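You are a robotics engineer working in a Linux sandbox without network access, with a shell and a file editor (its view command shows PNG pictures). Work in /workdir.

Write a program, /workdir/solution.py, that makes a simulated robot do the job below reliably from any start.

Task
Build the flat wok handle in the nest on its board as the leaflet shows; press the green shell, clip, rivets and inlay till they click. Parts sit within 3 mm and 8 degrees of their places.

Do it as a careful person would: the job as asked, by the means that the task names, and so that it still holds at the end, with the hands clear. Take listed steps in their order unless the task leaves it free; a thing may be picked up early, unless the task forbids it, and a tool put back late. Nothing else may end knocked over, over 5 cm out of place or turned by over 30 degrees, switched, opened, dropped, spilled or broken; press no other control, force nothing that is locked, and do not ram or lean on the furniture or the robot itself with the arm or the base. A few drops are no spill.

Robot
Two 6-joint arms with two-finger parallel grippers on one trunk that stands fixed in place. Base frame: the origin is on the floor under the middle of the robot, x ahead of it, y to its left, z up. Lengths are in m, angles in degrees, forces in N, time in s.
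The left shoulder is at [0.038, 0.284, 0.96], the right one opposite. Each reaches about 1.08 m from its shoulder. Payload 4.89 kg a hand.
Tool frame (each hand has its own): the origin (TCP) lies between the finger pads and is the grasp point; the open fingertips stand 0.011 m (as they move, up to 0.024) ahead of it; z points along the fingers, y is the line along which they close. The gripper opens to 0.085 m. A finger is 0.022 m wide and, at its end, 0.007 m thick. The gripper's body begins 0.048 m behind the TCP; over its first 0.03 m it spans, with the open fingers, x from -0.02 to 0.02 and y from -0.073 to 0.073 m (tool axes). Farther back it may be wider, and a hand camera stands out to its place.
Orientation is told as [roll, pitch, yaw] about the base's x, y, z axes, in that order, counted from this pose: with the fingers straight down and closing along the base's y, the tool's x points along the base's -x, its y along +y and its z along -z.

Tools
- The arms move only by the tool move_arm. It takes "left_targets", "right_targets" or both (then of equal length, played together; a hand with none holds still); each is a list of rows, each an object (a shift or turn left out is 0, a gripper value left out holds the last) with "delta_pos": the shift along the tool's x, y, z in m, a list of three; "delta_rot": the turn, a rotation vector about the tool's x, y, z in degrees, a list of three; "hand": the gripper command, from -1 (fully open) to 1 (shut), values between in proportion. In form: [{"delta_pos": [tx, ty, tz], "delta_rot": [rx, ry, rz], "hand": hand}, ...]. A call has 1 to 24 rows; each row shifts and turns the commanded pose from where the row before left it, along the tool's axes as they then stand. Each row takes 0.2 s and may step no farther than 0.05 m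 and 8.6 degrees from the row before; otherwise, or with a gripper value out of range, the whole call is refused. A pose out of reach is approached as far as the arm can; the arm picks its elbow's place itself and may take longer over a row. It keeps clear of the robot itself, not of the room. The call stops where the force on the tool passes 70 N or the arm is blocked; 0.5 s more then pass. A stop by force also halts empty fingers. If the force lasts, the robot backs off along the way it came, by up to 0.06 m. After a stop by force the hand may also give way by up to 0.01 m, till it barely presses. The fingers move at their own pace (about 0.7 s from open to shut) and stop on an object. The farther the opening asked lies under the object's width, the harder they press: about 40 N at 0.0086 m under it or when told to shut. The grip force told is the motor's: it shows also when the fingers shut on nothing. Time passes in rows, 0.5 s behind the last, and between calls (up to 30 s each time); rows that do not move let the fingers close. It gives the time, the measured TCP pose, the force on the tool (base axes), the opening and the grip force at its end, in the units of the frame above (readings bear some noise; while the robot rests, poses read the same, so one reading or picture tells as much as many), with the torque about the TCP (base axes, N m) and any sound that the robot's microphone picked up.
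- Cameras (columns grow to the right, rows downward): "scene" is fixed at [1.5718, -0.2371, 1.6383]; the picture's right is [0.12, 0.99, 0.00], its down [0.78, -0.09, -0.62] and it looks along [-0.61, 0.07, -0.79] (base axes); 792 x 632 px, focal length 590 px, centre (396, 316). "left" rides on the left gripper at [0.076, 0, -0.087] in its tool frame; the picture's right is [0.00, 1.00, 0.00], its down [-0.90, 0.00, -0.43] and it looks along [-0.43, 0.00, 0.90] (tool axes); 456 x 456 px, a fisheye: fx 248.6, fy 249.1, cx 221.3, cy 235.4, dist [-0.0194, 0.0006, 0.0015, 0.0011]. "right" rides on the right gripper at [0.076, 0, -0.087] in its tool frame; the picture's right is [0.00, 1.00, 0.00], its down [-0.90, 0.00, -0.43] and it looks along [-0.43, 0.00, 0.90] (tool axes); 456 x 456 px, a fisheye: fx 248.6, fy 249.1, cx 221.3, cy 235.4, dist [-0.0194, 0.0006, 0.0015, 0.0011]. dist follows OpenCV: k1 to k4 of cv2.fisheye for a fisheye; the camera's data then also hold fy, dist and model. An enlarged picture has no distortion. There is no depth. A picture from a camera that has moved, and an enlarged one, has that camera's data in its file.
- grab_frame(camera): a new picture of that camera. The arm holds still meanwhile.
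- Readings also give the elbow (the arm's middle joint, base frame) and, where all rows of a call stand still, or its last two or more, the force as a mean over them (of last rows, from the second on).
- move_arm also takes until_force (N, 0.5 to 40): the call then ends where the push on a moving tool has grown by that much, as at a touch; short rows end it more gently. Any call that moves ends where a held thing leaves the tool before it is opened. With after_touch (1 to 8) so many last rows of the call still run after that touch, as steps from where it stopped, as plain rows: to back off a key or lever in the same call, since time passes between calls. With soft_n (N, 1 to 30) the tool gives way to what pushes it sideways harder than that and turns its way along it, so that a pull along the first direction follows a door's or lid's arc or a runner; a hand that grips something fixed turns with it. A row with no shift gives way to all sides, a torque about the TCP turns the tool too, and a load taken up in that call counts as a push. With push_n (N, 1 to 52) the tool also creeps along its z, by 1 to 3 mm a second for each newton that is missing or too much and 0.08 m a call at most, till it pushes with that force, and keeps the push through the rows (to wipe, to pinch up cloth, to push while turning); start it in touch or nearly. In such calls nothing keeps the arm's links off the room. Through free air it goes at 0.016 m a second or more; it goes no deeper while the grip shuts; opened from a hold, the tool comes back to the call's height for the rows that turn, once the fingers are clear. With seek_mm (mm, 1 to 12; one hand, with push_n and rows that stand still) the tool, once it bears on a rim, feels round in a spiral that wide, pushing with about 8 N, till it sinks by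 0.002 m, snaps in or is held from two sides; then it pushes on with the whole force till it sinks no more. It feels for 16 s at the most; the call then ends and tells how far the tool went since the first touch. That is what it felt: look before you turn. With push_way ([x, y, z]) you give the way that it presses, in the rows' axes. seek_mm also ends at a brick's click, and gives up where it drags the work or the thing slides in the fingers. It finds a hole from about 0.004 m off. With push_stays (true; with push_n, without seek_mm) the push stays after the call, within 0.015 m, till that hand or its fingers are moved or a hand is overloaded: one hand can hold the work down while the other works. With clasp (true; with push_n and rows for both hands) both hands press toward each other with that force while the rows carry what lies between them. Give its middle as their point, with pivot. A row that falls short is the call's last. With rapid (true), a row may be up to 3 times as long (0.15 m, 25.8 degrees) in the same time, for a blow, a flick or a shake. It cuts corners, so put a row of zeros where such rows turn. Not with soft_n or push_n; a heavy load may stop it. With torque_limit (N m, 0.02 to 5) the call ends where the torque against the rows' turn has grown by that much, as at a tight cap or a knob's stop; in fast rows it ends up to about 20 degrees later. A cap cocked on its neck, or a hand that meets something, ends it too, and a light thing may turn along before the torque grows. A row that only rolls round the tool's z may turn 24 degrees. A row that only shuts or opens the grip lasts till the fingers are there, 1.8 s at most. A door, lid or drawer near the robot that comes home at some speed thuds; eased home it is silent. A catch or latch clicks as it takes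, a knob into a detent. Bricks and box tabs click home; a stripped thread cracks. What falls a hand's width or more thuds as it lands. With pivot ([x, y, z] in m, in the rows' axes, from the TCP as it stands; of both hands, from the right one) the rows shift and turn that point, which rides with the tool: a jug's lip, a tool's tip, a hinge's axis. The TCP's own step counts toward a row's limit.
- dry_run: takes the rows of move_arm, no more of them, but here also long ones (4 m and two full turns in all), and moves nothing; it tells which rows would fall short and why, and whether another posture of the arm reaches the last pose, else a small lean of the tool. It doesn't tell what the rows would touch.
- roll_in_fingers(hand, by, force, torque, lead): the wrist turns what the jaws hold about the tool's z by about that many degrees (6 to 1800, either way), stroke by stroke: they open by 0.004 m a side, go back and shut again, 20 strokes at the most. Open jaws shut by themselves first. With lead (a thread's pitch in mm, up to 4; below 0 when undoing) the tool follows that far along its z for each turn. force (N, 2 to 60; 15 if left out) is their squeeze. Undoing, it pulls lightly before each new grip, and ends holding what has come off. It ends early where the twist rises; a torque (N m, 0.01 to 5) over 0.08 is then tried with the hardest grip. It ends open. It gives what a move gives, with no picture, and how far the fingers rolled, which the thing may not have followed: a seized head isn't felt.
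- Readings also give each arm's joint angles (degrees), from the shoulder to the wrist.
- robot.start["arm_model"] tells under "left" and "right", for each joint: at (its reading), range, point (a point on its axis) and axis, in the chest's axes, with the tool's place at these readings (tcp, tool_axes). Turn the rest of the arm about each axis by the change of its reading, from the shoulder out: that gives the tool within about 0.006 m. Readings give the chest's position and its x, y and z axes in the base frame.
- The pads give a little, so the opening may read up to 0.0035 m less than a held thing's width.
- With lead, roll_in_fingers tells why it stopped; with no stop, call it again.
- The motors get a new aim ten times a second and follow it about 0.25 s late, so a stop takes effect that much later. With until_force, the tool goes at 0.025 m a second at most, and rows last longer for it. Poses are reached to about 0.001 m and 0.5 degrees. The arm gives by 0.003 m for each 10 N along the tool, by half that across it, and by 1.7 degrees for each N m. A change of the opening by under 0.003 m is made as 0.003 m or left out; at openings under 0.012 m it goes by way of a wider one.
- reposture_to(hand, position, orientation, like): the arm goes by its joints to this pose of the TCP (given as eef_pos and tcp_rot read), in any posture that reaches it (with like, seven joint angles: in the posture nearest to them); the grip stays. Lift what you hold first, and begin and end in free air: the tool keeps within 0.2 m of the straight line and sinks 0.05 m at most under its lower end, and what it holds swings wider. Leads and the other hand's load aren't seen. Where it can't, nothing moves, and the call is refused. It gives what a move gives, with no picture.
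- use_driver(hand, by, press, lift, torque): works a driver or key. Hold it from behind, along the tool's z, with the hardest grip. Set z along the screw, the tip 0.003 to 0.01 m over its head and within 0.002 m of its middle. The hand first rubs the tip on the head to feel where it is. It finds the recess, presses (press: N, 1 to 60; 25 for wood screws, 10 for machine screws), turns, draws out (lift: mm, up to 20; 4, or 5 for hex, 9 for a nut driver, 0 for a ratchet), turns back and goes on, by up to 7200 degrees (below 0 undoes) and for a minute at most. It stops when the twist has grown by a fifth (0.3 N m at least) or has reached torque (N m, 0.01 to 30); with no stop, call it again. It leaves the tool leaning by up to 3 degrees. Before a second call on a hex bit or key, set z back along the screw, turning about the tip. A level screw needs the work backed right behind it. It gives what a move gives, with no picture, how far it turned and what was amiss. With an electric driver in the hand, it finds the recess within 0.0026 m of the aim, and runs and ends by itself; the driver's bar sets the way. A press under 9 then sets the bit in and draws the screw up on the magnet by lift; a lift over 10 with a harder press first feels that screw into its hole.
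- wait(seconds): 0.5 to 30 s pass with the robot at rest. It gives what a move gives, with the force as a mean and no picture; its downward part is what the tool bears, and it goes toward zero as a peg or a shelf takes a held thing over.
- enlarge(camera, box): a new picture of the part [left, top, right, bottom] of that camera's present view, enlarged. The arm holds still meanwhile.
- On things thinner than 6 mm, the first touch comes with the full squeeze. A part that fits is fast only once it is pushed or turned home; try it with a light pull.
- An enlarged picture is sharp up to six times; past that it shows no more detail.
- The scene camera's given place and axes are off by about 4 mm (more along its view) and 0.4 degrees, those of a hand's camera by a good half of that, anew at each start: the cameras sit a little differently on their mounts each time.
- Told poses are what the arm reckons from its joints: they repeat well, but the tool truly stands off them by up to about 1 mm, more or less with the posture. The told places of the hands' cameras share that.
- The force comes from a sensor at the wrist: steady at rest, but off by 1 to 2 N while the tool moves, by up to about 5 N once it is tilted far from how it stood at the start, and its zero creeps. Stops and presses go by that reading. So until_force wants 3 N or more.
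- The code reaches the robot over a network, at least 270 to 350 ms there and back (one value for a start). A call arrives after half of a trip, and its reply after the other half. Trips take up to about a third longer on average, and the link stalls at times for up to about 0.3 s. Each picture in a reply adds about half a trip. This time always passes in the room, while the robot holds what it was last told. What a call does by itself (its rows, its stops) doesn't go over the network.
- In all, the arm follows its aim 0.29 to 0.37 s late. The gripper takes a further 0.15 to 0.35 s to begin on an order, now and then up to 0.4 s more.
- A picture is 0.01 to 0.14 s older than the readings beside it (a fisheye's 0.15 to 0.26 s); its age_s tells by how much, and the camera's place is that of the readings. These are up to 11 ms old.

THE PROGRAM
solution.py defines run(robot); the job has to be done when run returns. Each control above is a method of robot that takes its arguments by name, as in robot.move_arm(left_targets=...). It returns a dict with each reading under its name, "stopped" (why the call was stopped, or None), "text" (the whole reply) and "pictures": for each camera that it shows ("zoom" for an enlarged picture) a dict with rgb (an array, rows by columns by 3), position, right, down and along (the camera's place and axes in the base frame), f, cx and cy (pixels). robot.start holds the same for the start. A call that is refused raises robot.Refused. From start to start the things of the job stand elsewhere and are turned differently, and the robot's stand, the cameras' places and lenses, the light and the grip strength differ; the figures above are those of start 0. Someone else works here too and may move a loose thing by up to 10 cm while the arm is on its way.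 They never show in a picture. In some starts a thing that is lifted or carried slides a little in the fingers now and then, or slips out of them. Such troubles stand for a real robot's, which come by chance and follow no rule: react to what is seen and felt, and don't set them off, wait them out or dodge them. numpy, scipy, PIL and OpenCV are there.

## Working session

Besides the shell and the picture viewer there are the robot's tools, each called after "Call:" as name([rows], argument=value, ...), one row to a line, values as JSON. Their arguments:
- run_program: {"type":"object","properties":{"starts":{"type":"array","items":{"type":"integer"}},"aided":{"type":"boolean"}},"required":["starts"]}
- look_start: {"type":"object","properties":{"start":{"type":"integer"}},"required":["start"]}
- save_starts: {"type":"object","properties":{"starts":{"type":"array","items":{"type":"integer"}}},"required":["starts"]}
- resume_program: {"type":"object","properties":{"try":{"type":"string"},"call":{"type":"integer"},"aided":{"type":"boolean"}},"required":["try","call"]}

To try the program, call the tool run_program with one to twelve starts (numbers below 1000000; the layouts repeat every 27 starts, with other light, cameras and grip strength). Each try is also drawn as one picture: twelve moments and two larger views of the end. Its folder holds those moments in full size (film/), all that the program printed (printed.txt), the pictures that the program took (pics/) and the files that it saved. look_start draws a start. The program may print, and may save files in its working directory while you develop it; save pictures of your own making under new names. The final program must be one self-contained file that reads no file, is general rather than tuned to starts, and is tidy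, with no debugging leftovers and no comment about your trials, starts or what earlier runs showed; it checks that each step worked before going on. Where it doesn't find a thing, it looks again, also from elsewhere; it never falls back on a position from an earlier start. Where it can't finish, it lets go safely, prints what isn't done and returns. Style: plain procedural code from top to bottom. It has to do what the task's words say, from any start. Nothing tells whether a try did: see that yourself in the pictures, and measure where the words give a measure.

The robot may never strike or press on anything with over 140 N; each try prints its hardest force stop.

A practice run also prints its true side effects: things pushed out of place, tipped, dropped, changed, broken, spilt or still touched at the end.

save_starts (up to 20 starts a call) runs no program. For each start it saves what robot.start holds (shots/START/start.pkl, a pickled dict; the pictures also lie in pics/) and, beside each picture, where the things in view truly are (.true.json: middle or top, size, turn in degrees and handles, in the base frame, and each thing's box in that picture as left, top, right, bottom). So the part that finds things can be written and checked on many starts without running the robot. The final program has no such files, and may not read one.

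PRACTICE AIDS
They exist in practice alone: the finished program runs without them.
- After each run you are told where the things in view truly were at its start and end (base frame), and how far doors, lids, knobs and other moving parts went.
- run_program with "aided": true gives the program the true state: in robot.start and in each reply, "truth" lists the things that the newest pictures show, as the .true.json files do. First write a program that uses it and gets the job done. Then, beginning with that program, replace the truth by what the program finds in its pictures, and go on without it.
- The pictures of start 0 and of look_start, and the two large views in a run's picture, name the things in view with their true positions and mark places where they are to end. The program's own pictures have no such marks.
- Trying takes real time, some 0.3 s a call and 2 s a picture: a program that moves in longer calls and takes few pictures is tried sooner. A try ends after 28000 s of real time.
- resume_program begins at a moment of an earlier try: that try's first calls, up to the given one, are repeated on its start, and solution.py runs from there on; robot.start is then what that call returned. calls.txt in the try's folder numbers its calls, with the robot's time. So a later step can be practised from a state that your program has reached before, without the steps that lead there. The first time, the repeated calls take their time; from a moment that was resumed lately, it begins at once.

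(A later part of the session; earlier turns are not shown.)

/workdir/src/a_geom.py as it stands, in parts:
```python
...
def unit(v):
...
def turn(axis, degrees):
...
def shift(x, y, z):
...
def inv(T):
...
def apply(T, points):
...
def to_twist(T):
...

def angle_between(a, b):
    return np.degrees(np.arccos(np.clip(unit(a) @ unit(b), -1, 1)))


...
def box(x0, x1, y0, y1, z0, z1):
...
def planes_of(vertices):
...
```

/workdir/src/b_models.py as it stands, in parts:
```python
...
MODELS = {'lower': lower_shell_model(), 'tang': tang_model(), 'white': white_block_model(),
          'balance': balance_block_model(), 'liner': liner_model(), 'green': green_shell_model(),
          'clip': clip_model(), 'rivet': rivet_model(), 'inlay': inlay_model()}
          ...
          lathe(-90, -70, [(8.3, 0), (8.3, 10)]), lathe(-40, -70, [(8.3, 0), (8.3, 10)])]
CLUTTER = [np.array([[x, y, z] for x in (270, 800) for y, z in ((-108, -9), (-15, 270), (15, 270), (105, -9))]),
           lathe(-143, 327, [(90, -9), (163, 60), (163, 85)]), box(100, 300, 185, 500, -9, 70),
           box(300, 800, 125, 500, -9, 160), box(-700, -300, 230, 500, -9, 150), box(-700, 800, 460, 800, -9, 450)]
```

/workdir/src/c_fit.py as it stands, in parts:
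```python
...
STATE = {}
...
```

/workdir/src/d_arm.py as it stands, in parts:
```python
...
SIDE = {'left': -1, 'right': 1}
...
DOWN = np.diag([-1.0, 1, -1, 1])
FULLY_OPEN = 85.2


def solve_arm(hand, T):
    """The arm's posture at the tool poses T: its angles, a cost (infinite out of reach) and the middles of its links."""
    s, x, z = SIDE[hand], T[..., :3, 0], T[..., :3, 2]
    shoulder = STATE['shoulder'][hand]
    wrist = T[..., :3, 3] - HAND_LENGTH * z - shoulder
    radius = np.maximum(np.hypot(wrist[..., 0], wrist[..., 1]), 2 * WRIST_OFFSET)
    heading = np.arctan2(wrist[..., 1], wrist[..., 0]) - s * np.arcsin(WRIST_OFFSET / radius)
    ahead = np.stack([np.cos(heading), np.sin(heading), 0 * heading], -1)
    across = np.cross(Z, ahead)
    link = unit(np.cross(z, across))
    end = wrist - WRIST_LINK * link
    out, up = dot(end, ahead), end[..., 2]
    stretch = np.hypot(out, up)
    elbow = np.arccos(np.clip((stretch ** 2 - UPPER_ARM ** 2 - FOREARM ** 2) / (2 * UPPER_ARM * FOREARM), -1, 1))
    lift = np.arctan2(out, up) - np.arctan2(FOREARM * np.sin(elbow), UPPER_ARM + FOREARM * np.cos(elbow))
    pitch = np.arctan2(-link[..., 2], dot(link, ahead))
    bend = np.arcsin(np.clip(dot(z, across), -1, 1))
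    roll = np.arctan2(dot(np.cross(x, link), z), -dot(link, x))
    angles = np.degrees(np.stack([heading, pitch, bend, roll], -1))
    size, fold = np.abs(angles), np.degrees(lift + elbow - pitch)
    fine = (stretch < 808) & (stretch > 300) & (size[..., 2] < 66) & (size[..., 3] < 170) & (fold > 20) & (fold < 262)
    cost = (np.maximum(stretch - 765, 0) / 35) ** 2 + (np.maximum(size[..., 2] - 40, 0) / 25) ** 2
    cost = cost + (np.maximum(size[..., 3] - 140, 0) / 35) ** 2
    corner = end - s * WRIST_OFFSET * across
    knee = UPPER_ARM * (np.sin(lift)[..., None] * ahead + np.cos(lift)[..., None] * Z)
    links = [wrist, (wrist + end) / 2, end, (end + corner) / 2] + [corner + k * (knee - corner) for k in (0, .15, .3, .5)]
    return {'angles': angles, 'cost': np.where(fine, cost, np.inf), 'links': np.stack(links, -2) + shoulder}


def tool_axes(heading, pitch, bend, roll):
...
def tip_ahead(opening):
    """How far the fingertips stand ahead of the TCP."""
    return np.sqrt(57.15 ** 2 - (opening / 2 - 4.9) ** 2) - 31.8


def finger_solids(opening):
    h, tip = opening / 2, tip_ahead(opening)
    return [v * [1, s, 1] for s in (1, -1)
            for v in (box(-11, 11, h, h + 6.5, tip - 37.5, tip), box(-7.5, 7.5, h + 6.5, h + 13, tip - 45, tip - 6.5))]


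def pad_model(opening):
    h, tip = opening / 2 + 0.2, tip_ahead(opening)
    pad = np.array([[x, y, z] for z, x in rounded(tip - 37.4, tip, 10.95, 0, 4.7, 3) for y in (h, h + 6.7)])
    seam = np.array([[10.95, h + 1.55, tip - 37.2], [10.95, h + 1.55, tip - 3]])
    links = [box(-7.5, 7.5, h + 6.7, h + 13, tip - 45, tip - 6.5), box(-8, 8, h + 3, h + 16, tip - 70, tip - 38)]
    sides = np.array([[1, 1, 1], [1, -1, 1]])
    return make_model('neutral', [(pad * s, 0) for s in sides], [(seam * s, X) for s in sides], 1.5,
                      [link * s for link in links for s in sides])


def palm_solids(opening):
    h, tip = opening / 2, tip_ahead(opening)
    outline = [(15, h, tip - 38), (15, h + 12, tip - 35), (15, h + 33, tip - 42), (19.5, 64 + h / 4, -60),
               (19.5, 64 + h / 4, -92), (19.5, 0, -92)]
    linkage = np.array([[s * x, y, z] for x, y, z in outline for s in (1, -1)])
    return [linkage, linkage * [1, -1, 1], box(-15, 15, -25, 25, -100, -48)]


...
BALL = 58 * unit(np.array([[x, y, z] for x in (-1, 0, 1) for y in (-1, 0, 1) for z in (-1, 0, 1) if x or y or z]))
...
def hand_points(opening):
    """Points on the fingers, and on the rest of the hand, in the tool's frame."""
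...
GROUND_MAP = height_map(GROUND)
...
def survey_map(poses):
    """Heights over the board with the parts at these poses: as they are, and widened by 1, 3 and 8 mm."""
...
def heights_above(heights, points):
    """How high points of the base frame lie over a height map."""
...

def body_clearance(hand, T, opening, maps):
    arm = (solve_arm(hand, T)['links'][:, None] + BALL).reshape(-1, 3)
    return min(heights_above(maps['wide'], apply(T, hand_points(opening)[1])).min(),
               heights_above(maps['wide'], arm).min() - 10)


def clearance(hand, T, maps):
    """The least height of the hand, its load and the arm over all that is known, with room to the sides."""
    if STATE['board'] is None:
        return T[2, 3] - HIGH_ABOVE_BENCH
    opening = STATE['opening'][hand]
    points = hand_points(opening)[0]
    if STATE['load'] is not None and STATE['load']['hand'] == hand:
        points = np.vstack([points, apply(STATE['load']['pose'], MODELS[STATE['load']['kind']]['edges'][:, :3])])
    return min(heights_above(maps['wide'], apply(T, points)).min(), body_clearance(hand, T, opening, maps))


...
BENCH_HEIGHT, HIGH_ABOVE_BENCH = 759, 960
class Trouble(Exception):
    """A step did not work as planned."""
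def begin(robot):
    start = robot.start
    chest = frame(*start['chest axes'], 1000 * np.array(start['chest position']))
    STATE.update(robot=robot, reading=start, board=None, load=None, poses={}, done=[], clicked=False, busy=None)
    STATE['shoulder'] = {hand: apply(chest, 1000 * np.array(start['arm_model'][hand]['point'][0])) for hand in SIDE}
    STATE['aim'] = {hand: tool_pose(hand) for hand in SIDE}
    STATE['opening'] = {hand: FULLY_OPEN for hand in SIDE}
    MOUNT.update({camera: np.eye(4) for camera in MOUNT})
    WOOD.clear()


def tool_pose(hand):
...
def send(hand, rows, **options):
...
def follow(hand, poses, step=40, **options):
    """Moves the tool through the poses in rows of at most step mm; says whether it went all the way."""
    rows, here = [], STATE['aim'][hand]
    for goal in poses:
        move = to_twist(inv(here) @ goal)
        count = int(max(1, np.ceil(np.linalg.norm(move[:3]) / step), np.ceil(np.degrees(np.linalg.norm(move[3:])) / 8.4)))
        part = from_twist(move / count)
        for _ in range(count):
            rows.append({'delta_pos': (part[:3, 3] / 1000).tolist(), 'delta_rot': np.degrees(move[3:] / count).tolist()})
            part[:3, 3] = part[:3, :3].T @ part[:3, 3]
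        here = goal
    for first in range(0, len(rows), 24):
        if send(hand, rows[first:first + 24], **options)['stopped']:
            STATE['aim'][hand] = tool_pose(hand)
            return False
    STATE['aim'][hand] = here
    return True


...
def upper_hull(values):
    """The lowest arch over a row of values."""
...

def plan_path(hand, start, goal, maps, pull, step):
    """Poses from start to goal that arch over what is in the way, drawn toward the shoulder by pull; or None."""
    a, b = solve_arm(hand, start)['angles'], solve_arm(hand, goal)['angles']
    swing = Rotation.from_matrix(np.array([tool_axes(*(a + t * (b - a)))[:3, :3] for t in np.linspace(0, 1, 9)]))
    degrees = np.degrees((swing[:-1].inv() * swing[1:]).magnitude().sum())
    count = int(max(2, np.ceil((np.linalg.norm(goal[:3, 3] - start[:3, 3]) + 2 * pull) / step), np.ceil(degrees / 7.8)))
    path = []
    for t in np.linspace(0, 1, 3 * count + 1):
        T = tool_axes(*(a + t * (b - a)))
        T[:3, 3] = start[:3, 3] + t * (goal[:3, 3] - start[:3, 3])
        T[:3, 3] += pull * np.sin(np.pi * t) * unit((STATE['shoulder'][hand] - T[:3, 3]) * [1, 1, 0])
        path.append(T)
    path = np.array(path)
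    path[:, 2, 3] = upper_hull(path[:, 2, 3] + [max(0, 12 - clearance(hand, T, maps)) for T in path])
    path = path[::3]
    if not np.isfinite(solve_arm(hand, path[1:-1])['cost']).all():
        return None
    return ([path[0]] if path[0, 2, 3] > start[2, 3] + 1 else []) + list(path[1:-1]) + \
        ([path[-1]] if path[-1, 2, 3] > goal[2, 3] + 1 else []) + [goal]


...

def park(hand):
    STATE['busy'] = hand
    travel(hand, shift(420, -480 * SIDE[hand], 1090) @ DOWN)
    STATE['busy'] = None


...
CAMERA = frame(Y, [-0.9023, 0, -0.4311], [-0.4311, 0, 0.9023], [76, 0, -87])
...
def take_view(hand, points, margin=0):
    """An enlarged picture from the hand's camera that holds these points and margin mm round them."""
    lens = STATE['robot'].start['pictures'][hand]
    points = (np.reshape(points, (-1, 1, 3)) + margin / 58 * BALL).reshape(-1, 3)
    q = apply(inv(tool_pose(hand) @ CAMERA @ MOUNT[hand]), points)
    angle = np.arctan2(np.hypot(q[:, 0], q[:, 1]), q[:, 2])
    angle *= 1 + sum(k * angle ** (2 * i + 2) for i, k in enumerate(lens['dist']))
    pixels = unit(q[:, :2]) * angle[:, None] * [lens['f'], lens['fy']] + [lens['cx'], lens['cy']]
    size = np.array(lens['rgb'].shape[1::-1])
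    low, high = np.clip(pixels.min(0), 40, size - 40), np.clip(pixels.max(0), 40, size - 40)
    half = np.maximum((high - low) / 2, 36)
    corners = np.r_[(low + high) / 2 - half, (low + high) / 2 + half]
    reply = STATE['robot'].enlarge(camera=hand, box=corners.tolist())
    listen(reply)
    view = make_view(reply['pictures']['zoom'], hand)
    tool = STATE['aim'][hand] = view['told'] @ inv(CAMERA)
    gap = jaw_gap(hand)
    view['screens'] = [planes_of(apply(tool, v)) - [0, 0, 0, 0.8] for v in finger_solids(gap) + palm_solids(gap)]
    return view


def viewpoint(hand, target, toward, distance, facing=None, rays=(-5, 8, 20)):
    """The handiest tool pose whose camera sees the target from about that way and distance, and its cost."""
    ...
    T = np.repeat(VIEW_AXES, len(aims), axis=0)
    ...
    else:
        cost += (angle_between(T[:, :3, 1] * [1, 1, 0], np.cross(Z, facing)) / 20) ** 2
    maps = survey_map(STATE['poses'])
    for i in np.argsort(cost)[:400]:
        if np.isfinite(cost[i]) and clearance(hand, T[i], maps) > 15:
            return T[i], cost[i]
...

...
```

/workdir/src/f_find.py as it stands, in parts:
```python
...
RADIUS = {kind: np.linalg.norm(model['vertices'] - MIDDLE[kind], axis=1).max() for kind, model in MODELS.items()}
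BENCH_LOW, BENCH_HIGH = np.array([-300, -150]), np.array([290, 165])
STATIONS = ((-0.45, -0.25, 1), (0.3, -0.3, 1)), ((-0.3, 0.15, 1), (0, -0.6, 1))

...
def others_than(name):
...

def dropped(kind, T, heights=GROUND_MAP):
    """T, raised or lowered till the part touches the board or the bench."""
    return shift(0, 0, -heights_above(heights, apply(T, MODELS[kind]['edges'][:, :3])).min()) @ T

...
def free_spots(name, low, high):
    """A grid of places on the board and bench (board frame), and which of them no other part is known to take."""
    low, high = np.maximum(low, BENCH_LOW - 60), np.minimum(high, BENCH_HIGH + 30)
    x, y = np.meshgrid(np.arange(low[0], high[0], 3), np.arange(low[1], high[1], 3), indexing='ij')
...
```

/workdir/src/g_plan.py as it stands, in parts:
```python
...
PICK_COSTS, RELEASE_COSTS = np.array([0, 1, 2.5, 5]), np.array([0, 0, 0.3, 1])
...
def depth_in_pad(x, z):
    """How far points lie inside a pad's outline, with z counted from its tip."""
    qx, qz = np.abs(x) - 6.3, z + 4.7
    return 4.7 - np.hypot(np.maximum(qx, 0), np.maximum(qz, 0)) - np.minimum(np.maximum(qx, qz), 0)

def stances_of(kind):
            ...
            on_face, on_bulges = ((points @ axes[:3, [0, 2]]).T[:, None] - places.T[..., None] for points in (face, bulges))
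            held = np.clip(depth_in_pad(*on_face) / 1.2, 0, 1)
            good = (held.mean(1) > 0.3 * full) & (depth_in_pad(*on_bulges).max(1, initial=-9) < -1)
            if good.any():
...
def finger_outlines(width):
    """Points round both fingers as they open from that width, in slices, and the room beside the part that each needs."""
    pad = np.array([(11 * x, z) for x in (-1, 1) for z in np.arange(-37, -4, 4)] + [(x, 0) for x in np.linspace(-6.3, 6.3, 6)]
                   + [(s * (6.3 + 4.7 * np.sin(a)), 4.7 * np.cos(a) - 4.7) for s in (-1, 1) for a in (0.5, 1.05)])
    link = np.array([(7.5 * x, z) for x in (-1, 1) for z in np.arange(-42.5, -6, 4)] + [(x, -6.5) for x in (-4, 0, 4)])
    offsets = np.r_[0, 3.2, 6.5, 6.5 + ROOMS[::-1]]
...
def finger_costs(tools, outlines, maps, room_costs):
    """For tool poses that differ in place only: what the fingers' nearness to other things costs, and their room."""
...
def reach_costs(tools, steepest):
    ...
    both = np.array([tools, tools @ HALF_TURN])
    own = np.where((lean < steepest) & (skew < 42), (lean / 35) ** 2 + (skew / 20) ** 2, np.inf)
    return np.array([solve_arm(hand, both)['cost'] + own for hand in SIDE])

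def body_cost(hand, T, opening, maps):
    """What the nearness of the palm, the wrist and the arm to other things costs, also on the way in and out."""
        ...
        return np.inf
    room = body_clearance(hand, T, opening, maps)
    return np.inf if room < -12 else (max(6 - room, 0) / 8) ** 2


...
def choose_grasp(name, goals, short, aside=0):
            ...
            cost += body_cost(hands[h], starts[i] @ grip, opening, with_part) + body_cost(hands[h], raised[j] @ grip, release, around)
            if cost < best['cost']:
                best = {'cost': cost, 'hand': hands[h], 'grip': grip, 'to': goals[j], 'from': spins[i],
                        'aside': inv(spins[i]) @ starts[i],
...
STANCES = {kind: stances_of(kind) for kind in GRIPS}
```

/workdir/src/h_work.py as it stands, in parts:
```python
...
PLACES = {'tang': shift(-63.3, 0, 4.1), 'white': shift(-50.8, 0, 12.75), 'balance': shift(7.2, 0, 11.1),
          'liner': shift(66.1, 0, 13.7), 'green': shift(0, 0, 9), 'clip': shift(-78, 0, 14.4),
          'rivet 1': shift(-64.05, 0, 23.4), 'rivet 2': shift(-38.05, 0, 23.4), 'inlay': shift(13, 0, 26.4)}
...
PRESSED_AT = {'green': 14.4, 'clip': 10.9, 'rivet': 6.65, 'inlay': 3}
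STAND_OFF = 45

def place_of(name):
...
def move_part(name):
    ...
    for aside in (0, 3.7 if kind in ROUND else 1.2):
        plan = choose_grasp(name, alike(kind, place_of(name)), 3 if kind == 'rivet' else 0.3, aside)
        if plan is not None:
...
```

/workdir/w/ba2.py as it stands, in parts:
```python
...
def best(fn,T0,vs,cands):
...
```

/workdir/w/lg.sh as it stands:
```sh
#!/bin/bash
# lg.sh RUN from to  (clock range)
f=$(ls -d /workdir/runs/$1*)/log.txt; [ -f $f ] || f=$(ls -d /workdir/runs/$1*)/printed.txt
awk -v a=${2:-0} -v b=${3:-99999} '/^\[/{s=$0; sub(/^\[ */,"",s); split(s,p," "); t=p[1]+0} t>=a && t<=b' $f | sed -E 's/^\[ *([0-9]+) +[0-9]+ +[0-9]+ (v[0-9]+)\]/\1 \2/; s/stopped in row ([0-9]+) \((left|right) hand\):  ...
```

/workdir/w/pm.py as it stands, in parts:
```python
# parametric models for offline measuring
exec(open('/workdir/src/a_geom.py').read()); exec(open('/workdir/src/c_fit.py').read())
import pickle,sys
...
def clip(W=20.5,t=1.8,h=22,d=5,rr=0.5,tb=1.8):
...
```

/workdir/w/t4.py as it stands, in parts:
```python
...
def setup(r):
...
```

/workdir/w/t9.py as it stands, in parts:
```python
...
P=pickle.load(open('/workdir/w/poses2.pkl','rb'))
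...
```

```bash
cd /workdir && nproc; for r in runs/013*; do tail -n 12 $r/printed.txt | grep ' end ' ; done; w/lg.sh 013_start35 380 520 | head -70
```

```text
2
[ 475 1828  91 v74] end done 4 rss 347
[ 778 2442 179 v121] end done 9 rss 367
[ 847 2450 140 v172] end done 8 rss 381
[ 507 1868  98 v73] end done 4 rss 368
[ 720 2213 134 v112] end done 9 rss 385
[ 637 2118 154 v109] end done 6 rss 393
[ 662 2136 107 v106] end done 9 rss 350
[1056 2892 166 v181] end done 7 rss 390
385 v69   creep left 0 F (-0.4 2.5 -1.2) gap 54.9
388 v69   picked gap 40.8 seen 0.87 off (-0.4 -0.3 0)
392 v70   load (7.2 7.3) moved (1.1 0 0.1) (-0.1 -1.0 0.1) 
392 v70   handle 0.69 (-0.8 -0.5) 05
395 v71   load (7.3 7.5) moved (1.1 0 0.1) (0 -1.0 0) 
395 v71   handle 0.57 (-1.3 0.7) 06
400 v71     > touch[] F (0.9 -1.5 1.6)
400 v71   creep left 21.5 F (0.9 -1.5 1.6) gap 40.8
402 v72   load (7.2 7.4) moved (1.1 0 0.1) (0 -1.1 0.1) 
402 v72   handle 0.60 (0.2 -0.1) 07
407 v72     > touch[] F (0.8 -1.5 2.1)
407 v72   creep left 21.3 F (0.8 -1.5 2.1) gap 40.8
409 v73   load (7.2 7.4) moved (1.1 0 0.1) (0 -1.1 0.1) 
409 v73   handle 0.60 (0.0 0) 02
413 v73     > touch[] F (1.4 -1.9 0.6)
413 v73   creep left 21.1 F (1.4 -1.9 0.6) gap 40.8
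416 v74   load (7.2 7.3) moved (1.1 0 0.1) (0 -1.1 0.1) 
416 v74   handle 0.61 (0.3 0.3) 01
420 v74     > touch[] F (0.7 -1.9 1.7)
420 v74   creep left 21.6 F (0.7 -1.9 1.7) gap 40.8
423 v75   load (7.3 7.5) moved (1.1 0 0.1) (0 -1.2 0) 
423 v75   handle 0.52 (-0.4 -0.3) 06
429 v75   creep left 0 F (-0.1 -2.0 4.5) gap 40.8
439 v77   handle 0.53 (0.6 -0.2) 07
439 v77 confirm clip True 0.71 misfit (1.2 0.6 0.8)(1.2 -0.2 0.6)
448 v77     > touch[] F (-0.3 0 1.3)
448 v77   creep left 3.6 F (-0.3 0 1.3) gap 0
451 v77     > {'push_n': 24} None ['heard: snap'] F (-2.0 0.3 22.2)
452 v77 press clip True
457 v79   handle 0.51 (0.3 0.5) 03
457 v79 confirm clip True 0.68 misfit (1.3 -0.1 1.5)(1.3 0 -0.1)
457 v79 DONE clip
465 v81 confirm rivet 1 True 0.64 (-268.8 -69.4 -3.6) tilt 67
465 v81 plan rivet 1 24 (3, 0) right cost 6.0 w 12+7.0/7.0 lean 53>15 grip (-7.2 0 28.1)
484 v82   creep left 0 F (0.4 -1.2 1.3) gap 26.0
488 v82   picked gap 11.6 seen 0.68 off (-0.1 -0.1 0)
496 v83   load (4.9 4.9) moved (-0.1 0 0) (0.0 0.4 0) 
496 v83   handle 0.59 (-0.3 -0.7) 0.17
498 v84   load (2.6 2.7) moved (0 0 0) (0 0.5 0) 
498 v84   handle 0.50 (-0.3 0) 0.40
504 v84   creep left 0 F (-0.5 -1.0 4.7) gap 11.6
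513 v86   handle 0.60 (0.6 0.6) -0.29
513 v86 confirm rivet 1 True 0.50 misfit (0.2 1.1 0.8)(0.1 -0.2 1.1)
```

```bash
cd /workdir && cp -r src src_r13 && python - <<'E'
import re
def sub(f,a,b,n=1):
    s=open('src/'+f).read(); assert s.count(a)>=1,(f,a); open('src/'+f,'w').write(s.replace(a,b) if n==0 else s.replace(a,b,n))
sub('b_models.py',"for x in (270, 800) for y, z in ((-108, -9), (-15, 270), (15, 270), (105, -9))","for x in (297, 800) for y, z in ((-95, -9), (18, 275), (58, 275), (85, -9))")
sub('b_models.py',"box(300, 800, 125, 500, -9, 160)","box(270, 800, 140, 500, -9, 160)")
f='d_arm.py'
sub(f,"for k in (0, .15, .3, .5)]","for k in (-.1, 0, .15, .3, .5)]")
sub(f,"(opening / 2 - 4.9) ** 2) - 31.8","(opening / 2 - 4.9) ** 2) - 33.2")
sub(f,"box(-11, 11, h, h + 6.5, tip - 37.5, tip), box(-7.5, 7.5, h + 6.5, h + 13, tip - 45, tip - 6.5))]","box(-11, 11, h, h + 6.5, tip - 36, tip), box(-7.5, 7.5, h + 6.5, h + 13, tip - 44, tip - 5))]")
sub(f,"h, tip = opening / 2 + 0.2, tip_ahead(opening)","h, tip = opening / 2 + 0.2, tip_ahead(opening) + TIP_SKIN")
sub(f,"FULLY_OPEN = 85.2\n","FULLY_OPEN = 85.2\nTIP_SKIN = 1.4  # how much longer a fingertip looks than it feels\n")
sub(f,"""def palm_solids(opening):
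    h, tip = opening / 2, tip_ahead(opening)""","""def palm_solids(opening):
    h, tip = opening / 2, tip_ahead(opening) + TIP_SKIN""")
sub(f,"""    view['screens'] = [planes_of(apply(tool, v)) - [0, 0, 0, 0.8] for v in finger_solids(gap) + palm_solids(gap)]""",
"""    solids = [v + TIP_SKIN * Z for v in finger_solids(gap)] + palm_solids(gap)
    view['screens'] = [planes_of(apply(tool, v)) - [0, 0, 0, 0.8] for v in solids]""")
sub(f,"""def body_clearance(hand, T, opening, maps):
    arm = (solve_arm(hand, T)['links'][:, None] + BALL).reshape(-1, 3)
    return min(heights_above(maps['wide'], apply(T, hand_points(opening)[1])).min(),
               heights_above(maps['wide'], arm).min() - 10)


def clearance(hand, T, maps):
    \"\"\"The least height of the hand, its load and the arm over all that is known, with room to the sides.\"\"\"
    if STATE['board'] is None:
        return T[2, 3] - HIGH_ABOVE_BENCH
    opening = STATE['opening'][hand]
    points = hand_points(opening)[0]
    if STATE['load'] is not None and STATE['load']['hand'] == hand:
        points = np.vstack([points, apply(STATE['load']['pose'], MODELS[STATE['load']['kind']]['edges'][:, :3])])
    return min(heights_above(maps['wide'], apply(T, points)).min(), body_clearance(hand, T, opening, maps))
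""","""def arm_clearance(hand, T, heights):
    return heights_above(heights, solve_arm(hand, T)['links'][:, None] + BALL).min() - 15


def clearance(hand, T, heights):
    \"\"\"The least height of the hand, its load and the arm over a height map.\"\"\"
    if STATE['board'] is None:
        return T[2, 3] - HIGH_ABOVE_BENCH
    points, load = list(hand_points(STATE['opening'][hand])), STATE['load']
    if load is not None and load['hand'] == hand:
        points.append(apply(load['pose'], MODELS[load['kind']]['edges'][:, :3]))
    return min(heights_above(heights, apply(T, np.vstack(points))).min(), arm_clearance(hand, T, heights))
""")
sub(f,"""        if send(hand, rows[first:first + 24], **options)['stopped']:
            STATE['aim'][hand] = tool_pose(hand)
            return False
    STATE['aim'][hand] = here
    return True
""","""        if send(hand, rows[first:first + 24], **options)['stopped']:
            break
    arrived = not STATE['reading']['stopped'] and is_near(tool_pose(hand), here, 8, 4)
    STATE['aim'][hand] = here if arrived else tool_pose(hand)
    return arrived
""")
s=open('src/'+f).read()
a,b=s.index('def plan_path'),s.index('def park')
s=s[:a]+'''def plan_path(hand, start, goal, heights, pull, haste):
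    """Poses from start to goal that arch over what is in the way, or None if some are out of reach.

    The path is drawn toward the shoulder by pull mm; with haste above 0 the tool turns early, below 0 late.
    """
    a, b = solve_arm(hand, start)['angles'], solve_arm(hand, goal)['angles']
    swing = Rotation.from_matrix(np.array([tool_axes(*(a + t * (b - a)))[:3, :3] for t in np.linspace(0, 1, 9)]))
    degrees = np.degrees((swing[:-1].inv() * swing[1:]).magnitude().sum()) * (1 + abs(haste))
    step = 45 if STATE['load'] is None else 30
    count = int(max(2, np.ceil((np.linalg.norm(goal[:3, 3] - start[:3, 3]) + 2 * pull) / step), np.ceil(degrees / 7.8)))
    path = []
    for t in np.linspace(0, 1, 3 * count + 1):
        T = tool_axes(*(a + (t + haste * t * (1 - t)) * (b - a)))
        T[:3, 3] = start[:3, 3] + t * (goal[:3, 3] - start[:3, 3])
        T[:3, 3] += pull * np.sin(np.pi * t) * unit((STATE['shoulder'][hand] - T[:3, 3]) * [1, 1, 0])
        path.append(T)
    path = np.array(path)
    path[:, 2, 3] = upper_hull(path[:, 2, 3] + [max(0, 12 - clearance(hand, T, heights)) for T in path])
    path = path[::3]
    path = path[int(path[0, 2, 3] < start[2, 3] + 1):count + int(path[-1, 2, 3] > goal[2, 3] + 1)]
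    return [*path, goal] if np.isfinite(solve_arm(hand, path)['cost']).all() else None


def travel(hand, goal):
    """Takes the hand to a pose in free air, with the other hand out of the way."""
    if STATE['busy'] not in (None, hand):
        park(STATE['busy'])
    STATE['busy'] = hand
    maps = {} if STATE['board'] is None else survey_map(STATE['poses'])
    for margin, pull, haste in product(('wide', 'roomy'), (0, 30, 70, 130, 200), (0, 1, -1)):
        path = plan_path(hand, STATE['aim'][hand], goal, maps.get(margin), pull, haste)
        if path is not None:
            break
    else:
        raise Trouble('there is no free way for the %s hand' % hand)
    if not follow(hand, path, 49):
        raise Trouble('the %s hand was stopped on its way' % hand)


'''+s[b:]
open('src/'+f,'w').write(s)
sub(f,"""    maps = survey_map(STATE['poses'])
    for i in np.argsort(cost)[:400]:
        if np.isfinite(cost[i]) and clearance(hand, T[i], maps) > 15:""","""    heights = survey_map(STATE['poses'])['wide']
    for i in np.argsort(cost)[:400]:
        if np.isfinite(cost[i]) and clearance(hand, T[i], heights) > 15:""")
sub('a_geom.py',"""def angle_between(a, b):""","""def is_near(A, B, mm, degrees):
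    step = to_twist(inv(A) @ B)
    return np.linalg.norm(step[:3]) < mm and np.degrees(np.linalg.norm(step[3:])) < degrees


def angle_between(a, b):""")
f='g_plan.py'
sub(f,"""    qx, qz = np.abs(x) - 6.3, z + 4.7
    return 4.7 - np.hypot(np.maximum(qx, 0), np.maximum(qz, 0)) - np.minimum(np.maximum(qx, qz), 0)""","""    return np.minimum(11 - np.abs(x), -z)""")
sub(f,"held = np.clip(depth_in_pad(*on_face) / 1.2, 0, 1)","held = np.clip(depth_in_pad(*on_face) / 2.6, 0, 1)")
sub(f,"""    pad = np.array([(11 * x, z) for x in (-1, 1) for z in np.arange(-37, -4, 4)] + [(x, 0) for x in np.linspace(-6.3, 6.3, 6)]
                   + [(s * (6.3 + 4.7 * np.sin(a)), 4.7 * np.cos(a) - 4.7) for s in (-1, 1) for a in (0.5, 1.05)])
    link = np.array([(7.5 * x, z) for x in (-1, 1) for z in np.arange(-42.5, -6, 4)] + [(x, -6.5) for x in (-4, 0, 4)])""",
"""    pad = [(x, z) for x in (-11, 11) for z in np.arange(-35, 0, 4)] + [(x, 0) for x in np.linspace(-11, 11, 9)]
    link = [(x, z) for x in (-7.5, 7.5) for z in np.arange(-41, -4, 4)] + [(x, -5) for x in (-4, 0, 4)]""")
sub(f,"""    own = np.where((lean < steepest) & (skew < 42), (lean / 35) ** 2 + (skew / 20) ** 2, np.inf)
""","""    sight = 90 - angle_between(both[..., :3, :3] @ CAMERA[:3, 3], Z)
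    own = (lean / 35) ** 2 + (skew / 20) ** 2 + (np.maximum(40 - sight, 0) / 12) ** 2
    own = np.where((lean < steepest) & (skew < 42) & (sight > 12), own, np.inf)
""")
sub(f,"""    room = body_clearance(hand, T, opening, maps)
    return np.inf if room < -12 else (max(6 - room, 0) / 8) ** 2
""","""    palm, arm = heights_above(maps['wide'], apply(T, hand_points(opening)[1])).min(), arm_clearance(hand, T, maps['wide'])
    return np.inf if palm < -12 or arm < 0 else (max(6 - palm, 0) / 8) ** 2 + (max(25 - arm, 0) / 18) ** 2
""")
sub(f,"""            if cost < best['cost']:
""","""            cost += 4 * sum(is_near(starts[i] @ grip, tool, 15, 20) for tool in STATE['tried'])
            if cost < best['cost']:
""")
sub('d_arm.py',"clicked=False, busy=None)","tried=[], clicked=False, busy=None)")
f='f_find.py'
sub(f,"BENCH_LOW, BENCH_HIGH = np.array([-300, -150]), np.array([290, 165])","BENCH_LOW, BENCH_HIGH = np.array([-345, -150]), np.array([295, 165])")
sub(f,"""def dropped(kind, T, heights=GROUND_MAP):""","def dropped(kind, T):")
sub(f,"-heights_above(heights, apply(T, MODELS[kind]['edges']","-heights_above(GROUND_MAP, apply(T, MODELS[kind]['edges']")
sub(f,"""    low, high = np.maximum(low, BENCH_LOW - 60), np.minimum(high, BENCH_HIGH + 30)""","""    low, high = np.maximum(low, FAR_LOW), np.minimum(high, FAR_HIGH)""")
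sub(f,"STATIONS = (","FAR_LOW, FAR_HIGH = np.array([-490, -150]), np.array([380, 230])\nSTATIONS = (")
E
grep -n "body_clearance\|clearance(" src/*.py | head; sed -n 1,30p w/t4.py; python w/t9.py 2>&1 | cut -c1-420
```

```text
src/d_arm.py:150:def arm_clearance(hand, T, heights):
src/d_arm.py:154:def clearance(hand, T, heights):
src/d_arm.py:161:    return min(heights_above(heights, apply(T, np.vstack(points))).min(), arm_clearance(hand, T, heights))
src/d_arm.py:262:    path[:, 2, 3] = upper_hull(path[:, 2, 3] + [max(0, 12 - clearance(hand, T, heights)) for T in path])
src/d_arm.py:336:        if np.isfinite(cost[i]) and clearance(hand, T[i], heights) > 15:
src/g_plan.py:90:    palm, arm = heights_above(maps['wide'], apply(T, hand_points(opening)[1])).min(), arm_clearance(hand, T, maps['wide'])
exec(open('/workdir/w/env.py').read())
import multiprocessing as mp
cal=pickle.load(open('/workdir/w/cal.pkl','rb'))
N={'bracket tang':'tang','white heat block':'white','balance block':'balance','brass hole liner':'liner','steel neck clip':'clip','black push rivet':'rivet','green upper shell':'green'}
def setup(r):
    d=load(r); begin(R0)
    for h in SIDE: MOUNT[h],L,WOOD[h]=cal[r][h]
    set_board(cal[r]['right'][1])
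    return d
def work(r):
    d=setup(r); vs=views(d,'survey'); s=r[4:]; t0=time.time()
    for name in('inlay','green','liner','rivet 1','rivet 2','white','tang','balance','clip'):
        k=kind_of(name); t=time.time()
        fits=search(name,vs,BENCH_LOW,BENCH_HIGH); T,sc=best_of(fits)
        if T is None: s+=f' | {name} NONE'; continue
        STATE['poses'][name]=T
        tr=[x for x in d['truth'] if N[x['name']]==k]; m=middle_of(k,T)
        other=max([f[1] for f in fits if np.linalg.norm(middle_of(k,f[0])-m)>12]+[0])
        e=min([np.linalg.norm(m-1000*np.array(x['centre'])) for x in tr]) if tr else np.linalg.norm(on_board(m)-[-175,-70,12])
        s+=f" | {name[:2]} {sc:.2f}/{other:.2f} {e:.1f}{'!!' if e>4 else ''}"
    print(s,round(time.time()-t0),flush=True); return STATE['poses']
if __name__=='__main__':
    with mp.Pool(2) as p: res=dict(zip(RUNS,p.map(work,RUNS,1)))
    pickle.dump(res,open('/workdir/w/poses.pkl','wb'))
27 ta r0 w2+7/7 0>0.|wh r1 w23+7/7 0>0.|ba r2 w27+7/7 0>0.|li r1 w15+7/7 0>0.|gr r2 w36+7/7 0>0.|cl r13 w41+4/7 49>30.|ri r1 w12+7/7 1>1 r12 w12+7/7 14>80.(7s)|ri r0 w12+7/7 1>1 r15 w12+7/2 14>80.(4s)|in r3 w24+7/7 0>0. 16
9 ta r0 w2+7/7 0>0.|wh r4 w48+7/4 37>0.|ba r6 w27+4/7 3>0.|li r2 w15+7/7 15>15.|gr !!NONE(5s)|cl r1 w41+7/7 0>0 r1 w41+7/7 0>0 r1 w41+7/7 0>0 r1 w41+7/7 0>0!!LOOP(7s)|ri r11 w12+7/7 14>80.|ri r0 w12+7/7 4>4 r12 w12+7/4 14>80.(5s)|in r3 w24+7/7 0>0. 23
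28 ta r0 w2+7/7 0>0.|wh r2 w23+7/7 14>0.|ba r3 w27+7/7 0>0.|li r3 w15+7/7 30>30.|gr r6 w36+7/7 15>15.|cl r1 w41+7/7 0>0 r1 w41+7/7 0>0 r1 w41+7/7 0>0 r1 w41+7/7 0>0!!LOOP(7s)|ri r12 w12+4/7 14>80.|ri r13 w12+7/4 14>80.|in r3 w24+7/7 0>0. 14
38 ta r1 w2+7/7 18>15.|wh r4 w23+7/7 0>0.|ba r2 w27+7/7 2>0.|li r1 w15+7/7 0>0.|gr r2 w36+7/7 15>15.|cl r1 w41+7/7 0>0 r1 w41+7/7 0>0 r1 w41+7/7 0>0 r1 w41+7/7 0>0!!LOOP(6s)|ri r9 w12+7/7 20>80.|ri r1 w12+7/7 6>6 r15 w12+7/2 14>80.(8s)|in r3 w24+7/7 0>0. 18
43 ta l2 w2+7/7 0>0.|wh r2 w23+7/7 0>0.|ba r2 w27+7/7 0>0.|li r2 w15+7/7 15>15.|gr l5 w36+7/7 30>30.|cl l2 w41+7/7 0>0 l2 w41+7/7 0>0 l2 w41+7/7 0>0 l2 w41+7/7 0>0!!LOOP(7s)|ri r11 w12+7/7 14>80.|ri r11 w12+7/4 14>80.|in r3 w24+7/7 0>0. 14
52 ta r0 w2+7/7 0>0.|wh r1 w23+7/7 0>0.|ba r2 w27+7/7 0>0.|li r8 w15+7/7 15>75.|gr r1 w36+7/7 0>0.|cl r1 w41+7/7 0>0 r1 w41+7/7 0>0 r1 w41+7/7 0>0 r1 w41+7/7 0>0!!LOOP(5s)|ri r11 w12+7/7 14>80.|ri r0 w12+7/7 1>1 r12 w12+7/4 14>80.(4s)|in r3 w24+7/7 0>0. 13
47 ta r0 w2+7/7 0>0.|wh r1 w23+7/7 0>0.|ba r2 w27+7/7 0>0.|li r1 w15+7/7 0>0.|gr r1 w36+7/7 0>0.|cl r5 w41+7/7 20>15 r1 w41+7/7 0>0 r1 w41+7/7 0>0 r1 w41+7/7 0>0!!LOOP(4s)|ri r0 w12+7/7 1>1 r10 w12+7/7 14>80.(4s)|ri r5 w12+7/7 57>10 r15 w12+7/2 14>80.(5s)|in r3 w24+7/7 0>0. 15
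31 ta r0 w2+7/7 0>0.|wh r1 w23+7/7 0>0.|ba r4 w27+7/7 20>30 r2 w27+7/7 0>0.|li r1 w15+7/7 0>0.|gr r1 w36+7/7 0>0.|cl r1 w41+7/7 0>0 r1 w41+7/7 0>0 r1 w41+7/7 0>0 r1 w41+7/7 0>0!!LOOP(4s)|ri r11 w12+7/7 14>80.|ri r4 w12+7/7 7>60.|in r3 w24+7/7 0>0. 9
32 ta r1 w2+7/7 0>0.|wh r3 w48+7/4 29>0.|ba r3 w27+7/7 23>0.|li r2 w15+7/7 15>15.|gr r7 w36+7/7 45>45 r1 w36+7/7 0>0.|cl r1 w41+7/7 0>0 r1 w41+7/7 0>0 r1 w41+7/7 0>0 r1 w41+7/7 0>0!!LOOP(5s)|ri r0 w12+7/7 1>1 r10 w12+7/7 14>80.(3s)|ri r1 w12+7/7 6>6 r15 w12+7/2 14>80.|in r3 w24+7/7 0>0. 13
33 ta r0 w2+7/7 0>0.|wh r4 w48+7/4 34>0.|ba r2 w27+7/7 0>0.|li r1 w15+7/7 0>0.|gr r3 w36+7/7 15>15.|cl r1 w41+7/7 0>0 r1 w41+7/7 0>0 r1 w41+7/7 0>0 r1 w41+7/7 0>0!!LOOP(5s)|ri l1 w12+7/7 4>4 r11 w12+7/7 14>80.(5s)|ri r0 w12+7/7 6>6 r11 w12+7/4 14>80.(3s)|in r3 w24+7/7 0>0. 15
34 ta r0 w2+7/7 0>0.|wh r2 w23+7/7 0>0.|ba r7 w27+4/7 25>0.|li r1 w15+7/7 0>0.|gr r5 w36+7/7 30>30.|cl l4 w41+7/7 0>0 l2 w41+7/7 0>0 l2 w41+7/7 0>0 l2 w41+7/7 0>0!!LOOP(5s)|ri r14 w12+4/7 14>80.|ri r0 w12+7/7 1>1 r12 w12+7/4 14>80.(3s)|in r3 w24+7/7 0>0. 11
29 ta r0 w2+7/7 0>0.|wh r1 w23+7/7 0>0.|ba r5 w27+7/7 25>0.|li r1 w15+7/7 0>0.|gr r2 w36+7/7 15>15.|cl r1 w41+7/7 0>0 r1 w41+7/7 0>0 r1 w41+7/7 0>0 r1 w41+7/7 0>0!!LOOP(4s)|ri r11 w12+7/7 14>80.|ri r13 w12+2/7 27>2 r12 w12+7/4 14>80.(44s)|in r3 w24+7/7 0>0. 52
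35 ta r0 w2+7/7 0>0.|wh r1 w23+7/7 0>0.|ba r2 w27+7/7 0>0.|li r1 w15+7/7 0>0.|gr r1 w36+7/7 0>0.|cl r1 w41+7/7 0>0 r1 w41+7/7 0>0 r1 w41+7/7 0>0 r1 w41+7/7 0>0!!LOOP(4s)|ri r9 w12+4/7 57>10.(3s)|ri r12 w12+7/4 14>80.|in r3 w24+7/7 0>0. 11
40 ta r0 w2+7/7 0>0.|wh r1 w23+7/7 0>0.|ba r2 w27+7/7 0>0.|li r2 w15+7/7 15>15.|gr r3 w36+7/7 15>15.|cl r8 w41+7/7 21>60 r2 w41+7/7 0>0.|ri r0 w12+7/7 1>1 r12 w12+7/7 14>80.(4s)|ri r6 w12+7/7 15>1 r15 w12+7/2 14>80.(5s)|in r3 w24+7/7 0>0. 11
42 ta r0 w2+7/7 0>0.|wh r1 w23+7/7 0>0.|ba r3 w27+7/7 14>0.|li r1 w15+7/7 0>0.|gr r2 w36+7/7 0>0.|cl r1 w41+7/7 0>0 r1 w41+7/7 0>0 r1 w41+7/7 0>0 r1 w41+7/7 0>0!!LOOP(4s)|ri r4 w12+7/7 7>60.|ri r12 w12+7/4 14>80.|in r3 w24+7/7 0>0. 9
45 ta r0 w2+7/7 0>0.|wh r1 w23+7/7 0>0.|ba r2 w27+7/7 1>0.|li r1 w15+7/7 0>0.|gr r2 w36+7/7 0>0.|cl r3 w41+7/7 0>0 r1 w41+7/7 0>0 r1 w41+7/7 0>0 r1 w41+7/7 0>0!!LOOP(5s)|ri r11 w12+7/7 14>80.|ri r1 w12+4/7 1>1 r15 w12+7/2 14>80.(5s)|in r3 w24+7/7 0>0. 13
49 ta r0 w2+7/7 0>0.|wh r1 w23+7/7 0>0.|ba r2 w27+7/7 0>0.|li r1 w15+7/7 0>0.|gr r2 w36+7/7 15>15.|cl r3 w41+7/7 16>15 r1 w41+7/7 0>0 r1 w41+7/7 0>0 r1 w41+7/7 0>0!!LOOP(5s)|ri r9 w12+4/7 57>10.(4s)|ri r11 w12+7/4 14>80.|in r3 w24+7/7 0>0. 14
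37 ta r0 w2+7/7 0>0.|wh r1 w23+7/7 0>0.|ba r2 w27+7/7 0>0.|li r1 w15+7/7 0>0.|gr r2 w36+7/7 0>0.|cl r2 w41+7/7 0>0 r1 w41+7/7 0>0 r1 w41+7/7 0>0 r1 w41+7/7 0>0!!LOOP(6s)|ri !!NONE(56s)|ri r4 w12+7/7 7>60.(3s)|in r3 w24+7/7 0>0. 68
51 ta r0 w2+7/7 0>0.|wh r3 w48+7/4 0>0.|ba r2 w27+7/7 3>0.|li r1 w15+7/7 0>0.|gr r1 w36+7/7 0>0.|cl r3 w41+7/7 0>0 r1 w41+7/7 0>0 r1 w41+7/7 0>0 r1 w41+7/7 0>0!!LOOP(6s)|ri r11 w12+7/7 14>80.|ri r13 w12+7/4 14>80.|in r3 w24+7/7 0>0. 12
```

```bash
cd /workdir && cat > w/t11.py <<'E'
exec(open('/workdir/w/t9.py').read().split('def work')[0])
r=[r for r in RUNS if r[9:]=='28'][0]
setup(r); STATE['poses']=dict(P[r]); STATE['busy']='right'
for n in list(PLACES)[:5]: STATE['poses'][n]=place_of(n)
around=survey_map(others_than('clip'))
st=STANCES['clip'][0]; G=place_of('clip')
c,room=finger_costs(shift(0,0,.3)@G@st['tools'],finger_outlines(st['width']),around,RELEASE_COSTS)
print(len(c),np.isfinite(c).sum(),c.min())
k=np.argmin(c+st['costs']); print(c[k],st['costs'][k],st['tools'][k])
print(around['near'][700+47,400-45-24:400-45+25])
for h in SIDE:
  for f in (0,180): print(h,f,body_cost(h,G@st['tools'][k]@turn(Z,f),50,around))
E
python w/t11.py
```

```text
Traceback (most recent call last):
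  File "/workdir/w/t11.py", line 1, in <module>
    exec(open('/workdir/w/t9.py').read().split('def work')[0])
    ~~~~^^^^^^^^^^^^^^^^^^^^^^^^^^^^^^^^^^^^^^^^^^^^^^^^^^^^^^
  File "<string>", line 1
    exec(open('/workdir/w/t4.py').read().split('
                                               ^
SyntaxError: unterminated string literal (detected at line 1)
```

```bash
cd /workdir && sed -i "1s/.*/exec(open('\/workdir\/w\/t9.py').read().split('\\\\ndef work')[0])/" w/t11.py && head -1 w/t11.py && python w/t11.py
```

```text
exec(open('/workdir/w/t9.py').read().split('\ndef work')[0])
219 199 1.5
1.5 0.007396449704141959 [[-1.    0.    0.    0.  ]
 [ 0.    1.    0.    0.  ]
 [ 0.    0.   -1.    9.81]
 [ 0.    0.    0.    1.  ]]
[-0.  -0.  -0.  -0.  -0.  -0.  23.4 23.4 23.4 23.4 23.4 23.4 23.4 23.4 23.4 23.4 23.4 23.4 23.4 23.4 23.4 23.4 23.4 23.4 23.4 23.4 23.4 23.4 23.4 23.4 23.4 23.4 23.4 23.4 23.4 23.4 23.4 23.4 23.4
 23.4 23.4 23.4 23.4 -0.  -0.  -0.  -0.  -0.  -0. ]
left 0 0.0
left 180 0.0
right 0 0.0
right 180 0.0
```

```bash
cd /workdir && python - <<'E'
def sub(f,a,b,n=1):
    s=open('src/'+f).read(); assert s.count(a)>=1,(f,a); open('src/'+f,'w').write(s.replace(a,b) if n==0 else s.replace(a,b,n))
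sub('g_plan.py',"good = (held.mean(1) > 0.3 * full) & (","good = (held.mean(1) > 0.15 * full) & (held.max(1) > 0.99) & (")
sub('h_work.py',"shift(-78, 0, 14.4)","shift(-76.8, 0, 14.4)")
sub('h_work.py',"3 if kind == 'rivet' else 0.3, aside)","LET_GO_ABOVE.get(kind, 0.3), aside)")
sub('h_work.py',"STAND_OFF = 45","# How far above its place a part that clicks may be let go.\nLET_GO_ABOVE = {'green': 1, 'clip': 1, 'rivet': 3, 'inlay': 1.5}\nSTAND_OFF = 45")
E
python w/t9.py 2>&1 | sed -E 's/^([0-9]+) ta.*\|gr/\1 gr/' | cut -c1-220
```

```text
27 gr r2 w36+7/7 0>0.|cl r11 w41+7/7 49>30.|ri r1 w12+7/7 1>1 r0 w12+7/7 1>1 r0 w12+7/7 1>1 r0 w12+7/7 1>1!!LOOP(14s)|ri r0 w12+7/7 1>1 r0 w12+7/7 1>1 r0 w12+7/7 1>1 r0 w12+7/7 1>1!!LOOP(12s)|in r2 w24+7/7 0>0. 30
9 gr !!NONE(6s)|cl r1 w41+7/7 0>0 r12 w41+7/7 60>30 r2 w41+7/7 0>0.(5s)|ri r0 w12+7/7 1>1 r0 w12+7/7 1>1 r0 w12+7/7 1>1 r0 w12+7/7 1>1!!LOOP(15s)|ri r0 w12+7/7 1>1 r0 w12+7/7 1>1 r0 w12+7/7 1>1 r0 w12+7/7 1>1!!LOOP(12s)|
28 gr r6 w36+7/7 15>15.|cl r12 w41+7/7 30>60 r2 w41+7/7 0>0.|ri r0 w12+7/7 1>1 r0 w12+7/7 1>1 r0 w12+7/7 1>1 r0 w12+7/7 1>1!!LOOP(14s)|ri r0 w12+7/7 1>1 r0 w12+7/7 1>1 r0 w12+7/7 1>1 r0 w12+7/7 1>1!!LOOP(14s)|in r2 w24+7
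38 gr r2 w36+7/7 15>15.|cl r13 w41+7/7 60>30.|ri r20 w12+2/7 33>80.|ri r1 w12+7/7 21>0 r0 w12+7/7 1>1 r0 w12+7/7 1>1 r0 w12+7/7 1>1!!LOOP(16s)|in r2 w24+7/7 0>0. 23
43 gr l5 w36+7/7 30>30.|cl r12 w41+7/7 60>30 r2 w41+7/7 0>0.|ri r1 w12+7/7 9>9 r0 w12+7/7 4>4 r0 w12+7/7 4>4 r0 w12+7/7 4>4!!LOOP(15s)|ri r0 w12+7/7 9>9 r0 w12+7/7 9>9 r0 w12+7/7 9>9 r0 w12+7/7 9>9!!LOOP(14s)|in r2 w24+7
47 gr r1 w36+7/7 0>0.|cl r4 w41+7/7 20>15 r13 w41+7/7 60>30.|ri r0 w12+7/7 1>1 r0 w12+7/7 1>1 r0 w12+7/7 1>1 r0 w12+7/7 1>1!!LOOP(14s)|ri r5 w12+7/7 57>10 r0 w12+7/7 1>1 r0 w12+7/7 1>1 r0 w12+7/7 1>1!!LOOP(17s)|in r2 w24
52 gr r1 w36+7/7 0>0.|cl r13 w41+7/7 60>30.|ri r0 w12+7/7 1>1 r0 w12+7/7 1>1 r0 w12+7/7 1>1 r0 w12+7/7 1>1!!LOOP(13s)|ri r0 w12+7/7 1>1 r0 w12+7/7 1>1 r0 w12+7/7 1>1 r0 w12+7/7 1>1!!LOOP(12s)|in r2 w24+7/7 0>0. 30
31 gr r1 w36+7/7 0>0.|cl r11 w41+7/7 30>60 r2 w41+7/7 0>0.|ri r0 w12+7/7 1>1 r0 w12+7/7 1>1 r0 w12+7/7 1>1 r0 w12+7/7 1>1!!LOOP(15s)|ri r4 w12+7/7 7>60.|in r2 w24+7/7 0>0. 22
32 gr r7 w36+7/7 45>45 r1 w36+7/7 0>0.|cl r11 w41+7/7 30>60 r2 w41+7/7 0>0.|ri r0 w12+7/7 1>1 r0 w12+7/7 1>1 r0 w12+7/7 1>1 r0 w12+7/7 1>1!!LOOP(14s)|ri r1 w12+7/7 6>6 r0 w12+7/7 1>1 r0 w12+7/7 1>1 r0 w12+7/7 1>1!!LOOP(1
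29 gr r2 w36+7/7 15>15.|cl r11 w41+7/7 30>60 r2 w41+7/7 0>0.|ri r0 w12+7/7 1>1 r0 w12+7/7 1>1 r0 w12+7/7 1>1 r0 w12+7/7 1>1!!LOOP(14s)|ri l16 w15+4/7 23>45 l1 w12+7/7 1>1 l1 w12+7/7 1>1 l1 w12+7/7 1>1!!LOOP(68s)|in r3 w2
33 gr r3 w36+7/7 15>15.|cl r1 w41+7/7 0>0 r13 w41+7/7 60>30.|ri l1 w12+7/7 4>4 l1 w12+7/7 1>1 l1 w12+7/7 1>1 l1 w12+7/7 1>1!!LOOP(11s)|ri l1 w12+7/7 1>1 l1 w12+7/7 1>1 l1 w12+7/7 1>1 l1 w12+7/7 1>1!!LOOP(12s)|in r3 w24+7
34 gr r5 w36+7/7 30>30.|cl l14 w41+7/7 30>60 r3 w41+7/7 0>0.|ri r0 w12+7/7 1>1 r0 w12+7/7 1>1 r0 w12+7/7 1>1 r0 w12+7/7 1>1!!LOOP(9s)|ri r0 w12+7/7 1>1 r0 w12+7/7 1>1 r0 w12+7/7 1>1 r0 w12+7/7 1>1!!LOOP(14s)|in r2 w24+7/
35 gr r1 w36+7/7 0>0.|cl r1 w41+7/7 0>0 r13 w41+7/7 60>30.|ri r16 w12+2/7 62>5.(3s)|ri r0 w12+7/7 1>1 r0 w12+7/7 1>1 r0 w12+7/7 1>1 r0 w12+7/7 1>1!!LOOP(10s)|in r2 w24+7/7 0>0. 17
40 gr r3 w36+7/7 15>15.|cl r9 w41+7/7 62>15.|ri r0 w12+7/7 1>1 r0 w12+7/7 1>1 r0 w12+7/7 1>1 r0 w12+7/7 1>1!!LOOP(12s)|ri r7 w15+7/7 16>4 r0 w12+7/7 1>1 r0 w12+7/7 1>1 r0 w12+7/7 1>1!!LOOP(13s)|in r2 w24+7/7 0>0. 27
42 gr r2 w36+7/7 0>0.|cl r11 w41+7/7 30>60 r2 w41+7/7 0>0.|ri r4 w12+7/7 7>60.|ri r0 w12+7/7 1>1 r0 w12+7/7 1>1 r0 w12+7/7 1>1 r0 w12+7/7 1>1!!LOOP(11s)|in r2 w24+7/7 0>0. 18
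37 gr r2 w36+7/7 0>0.|cl r2 w41+7/7 0>0 r13 w41+7/7 60>30.|ri !!NONE(62s)|ri r4 w12+7/7 7>60.|in r2 w24+7/7 0>0. 67
45 gr r2 w36+7/7 0>0.|cl r3 w41+7/7 0>0 r14 w41+7/7 60>30.|ri r1 w12+7/7 14>14 r0 w12+7/7 1>1 r0 w12+7/7 1>1 r0 w12+7/7 1>1!!LOOP(14s)|ri r1 w12+4/7 1>1 r0 w12+7/7 1>1 r0 w12+7/7 1>1 r0 w12+7/7 1>1!!LOOP(15s)|in r2 w24+7
49 gr r2 w36+7/7 15>15.|cl r3 w41+7/7 16>15 r13 w41+7/7 60>30.|ri r3 w12+4/7 2>2 r0 w12+7/7 1>1 r0 w12+7/7 1>1 r0 w12+7/7 1>1!!LOOP(19s)|ri r0 w12+7/7 1>1 r0 w12+7/7 1>1 r0 w12+7/7 1>1 r0 w12+7/7 1>1!!LOOP(14s)|in r2 w24
51 gr r1 w36+7/7 0>0.|cl r3 w41+7/7 0>0 r13 w41+7/7 60>30.|ri r0 w12+7/7 1>1 r0 w12+7/7 1>1 r0 w12+7/7 1>1 r0 w12+7/7 1>1!!LOOP(15s)|ri r0 w12+7/7 1>1 r0 w12+7/7 1>1 r0 w12+7/7 1>1 r0 w12+7/7 1>1!!LOOP(13s)|in r2 w24+7/7
```

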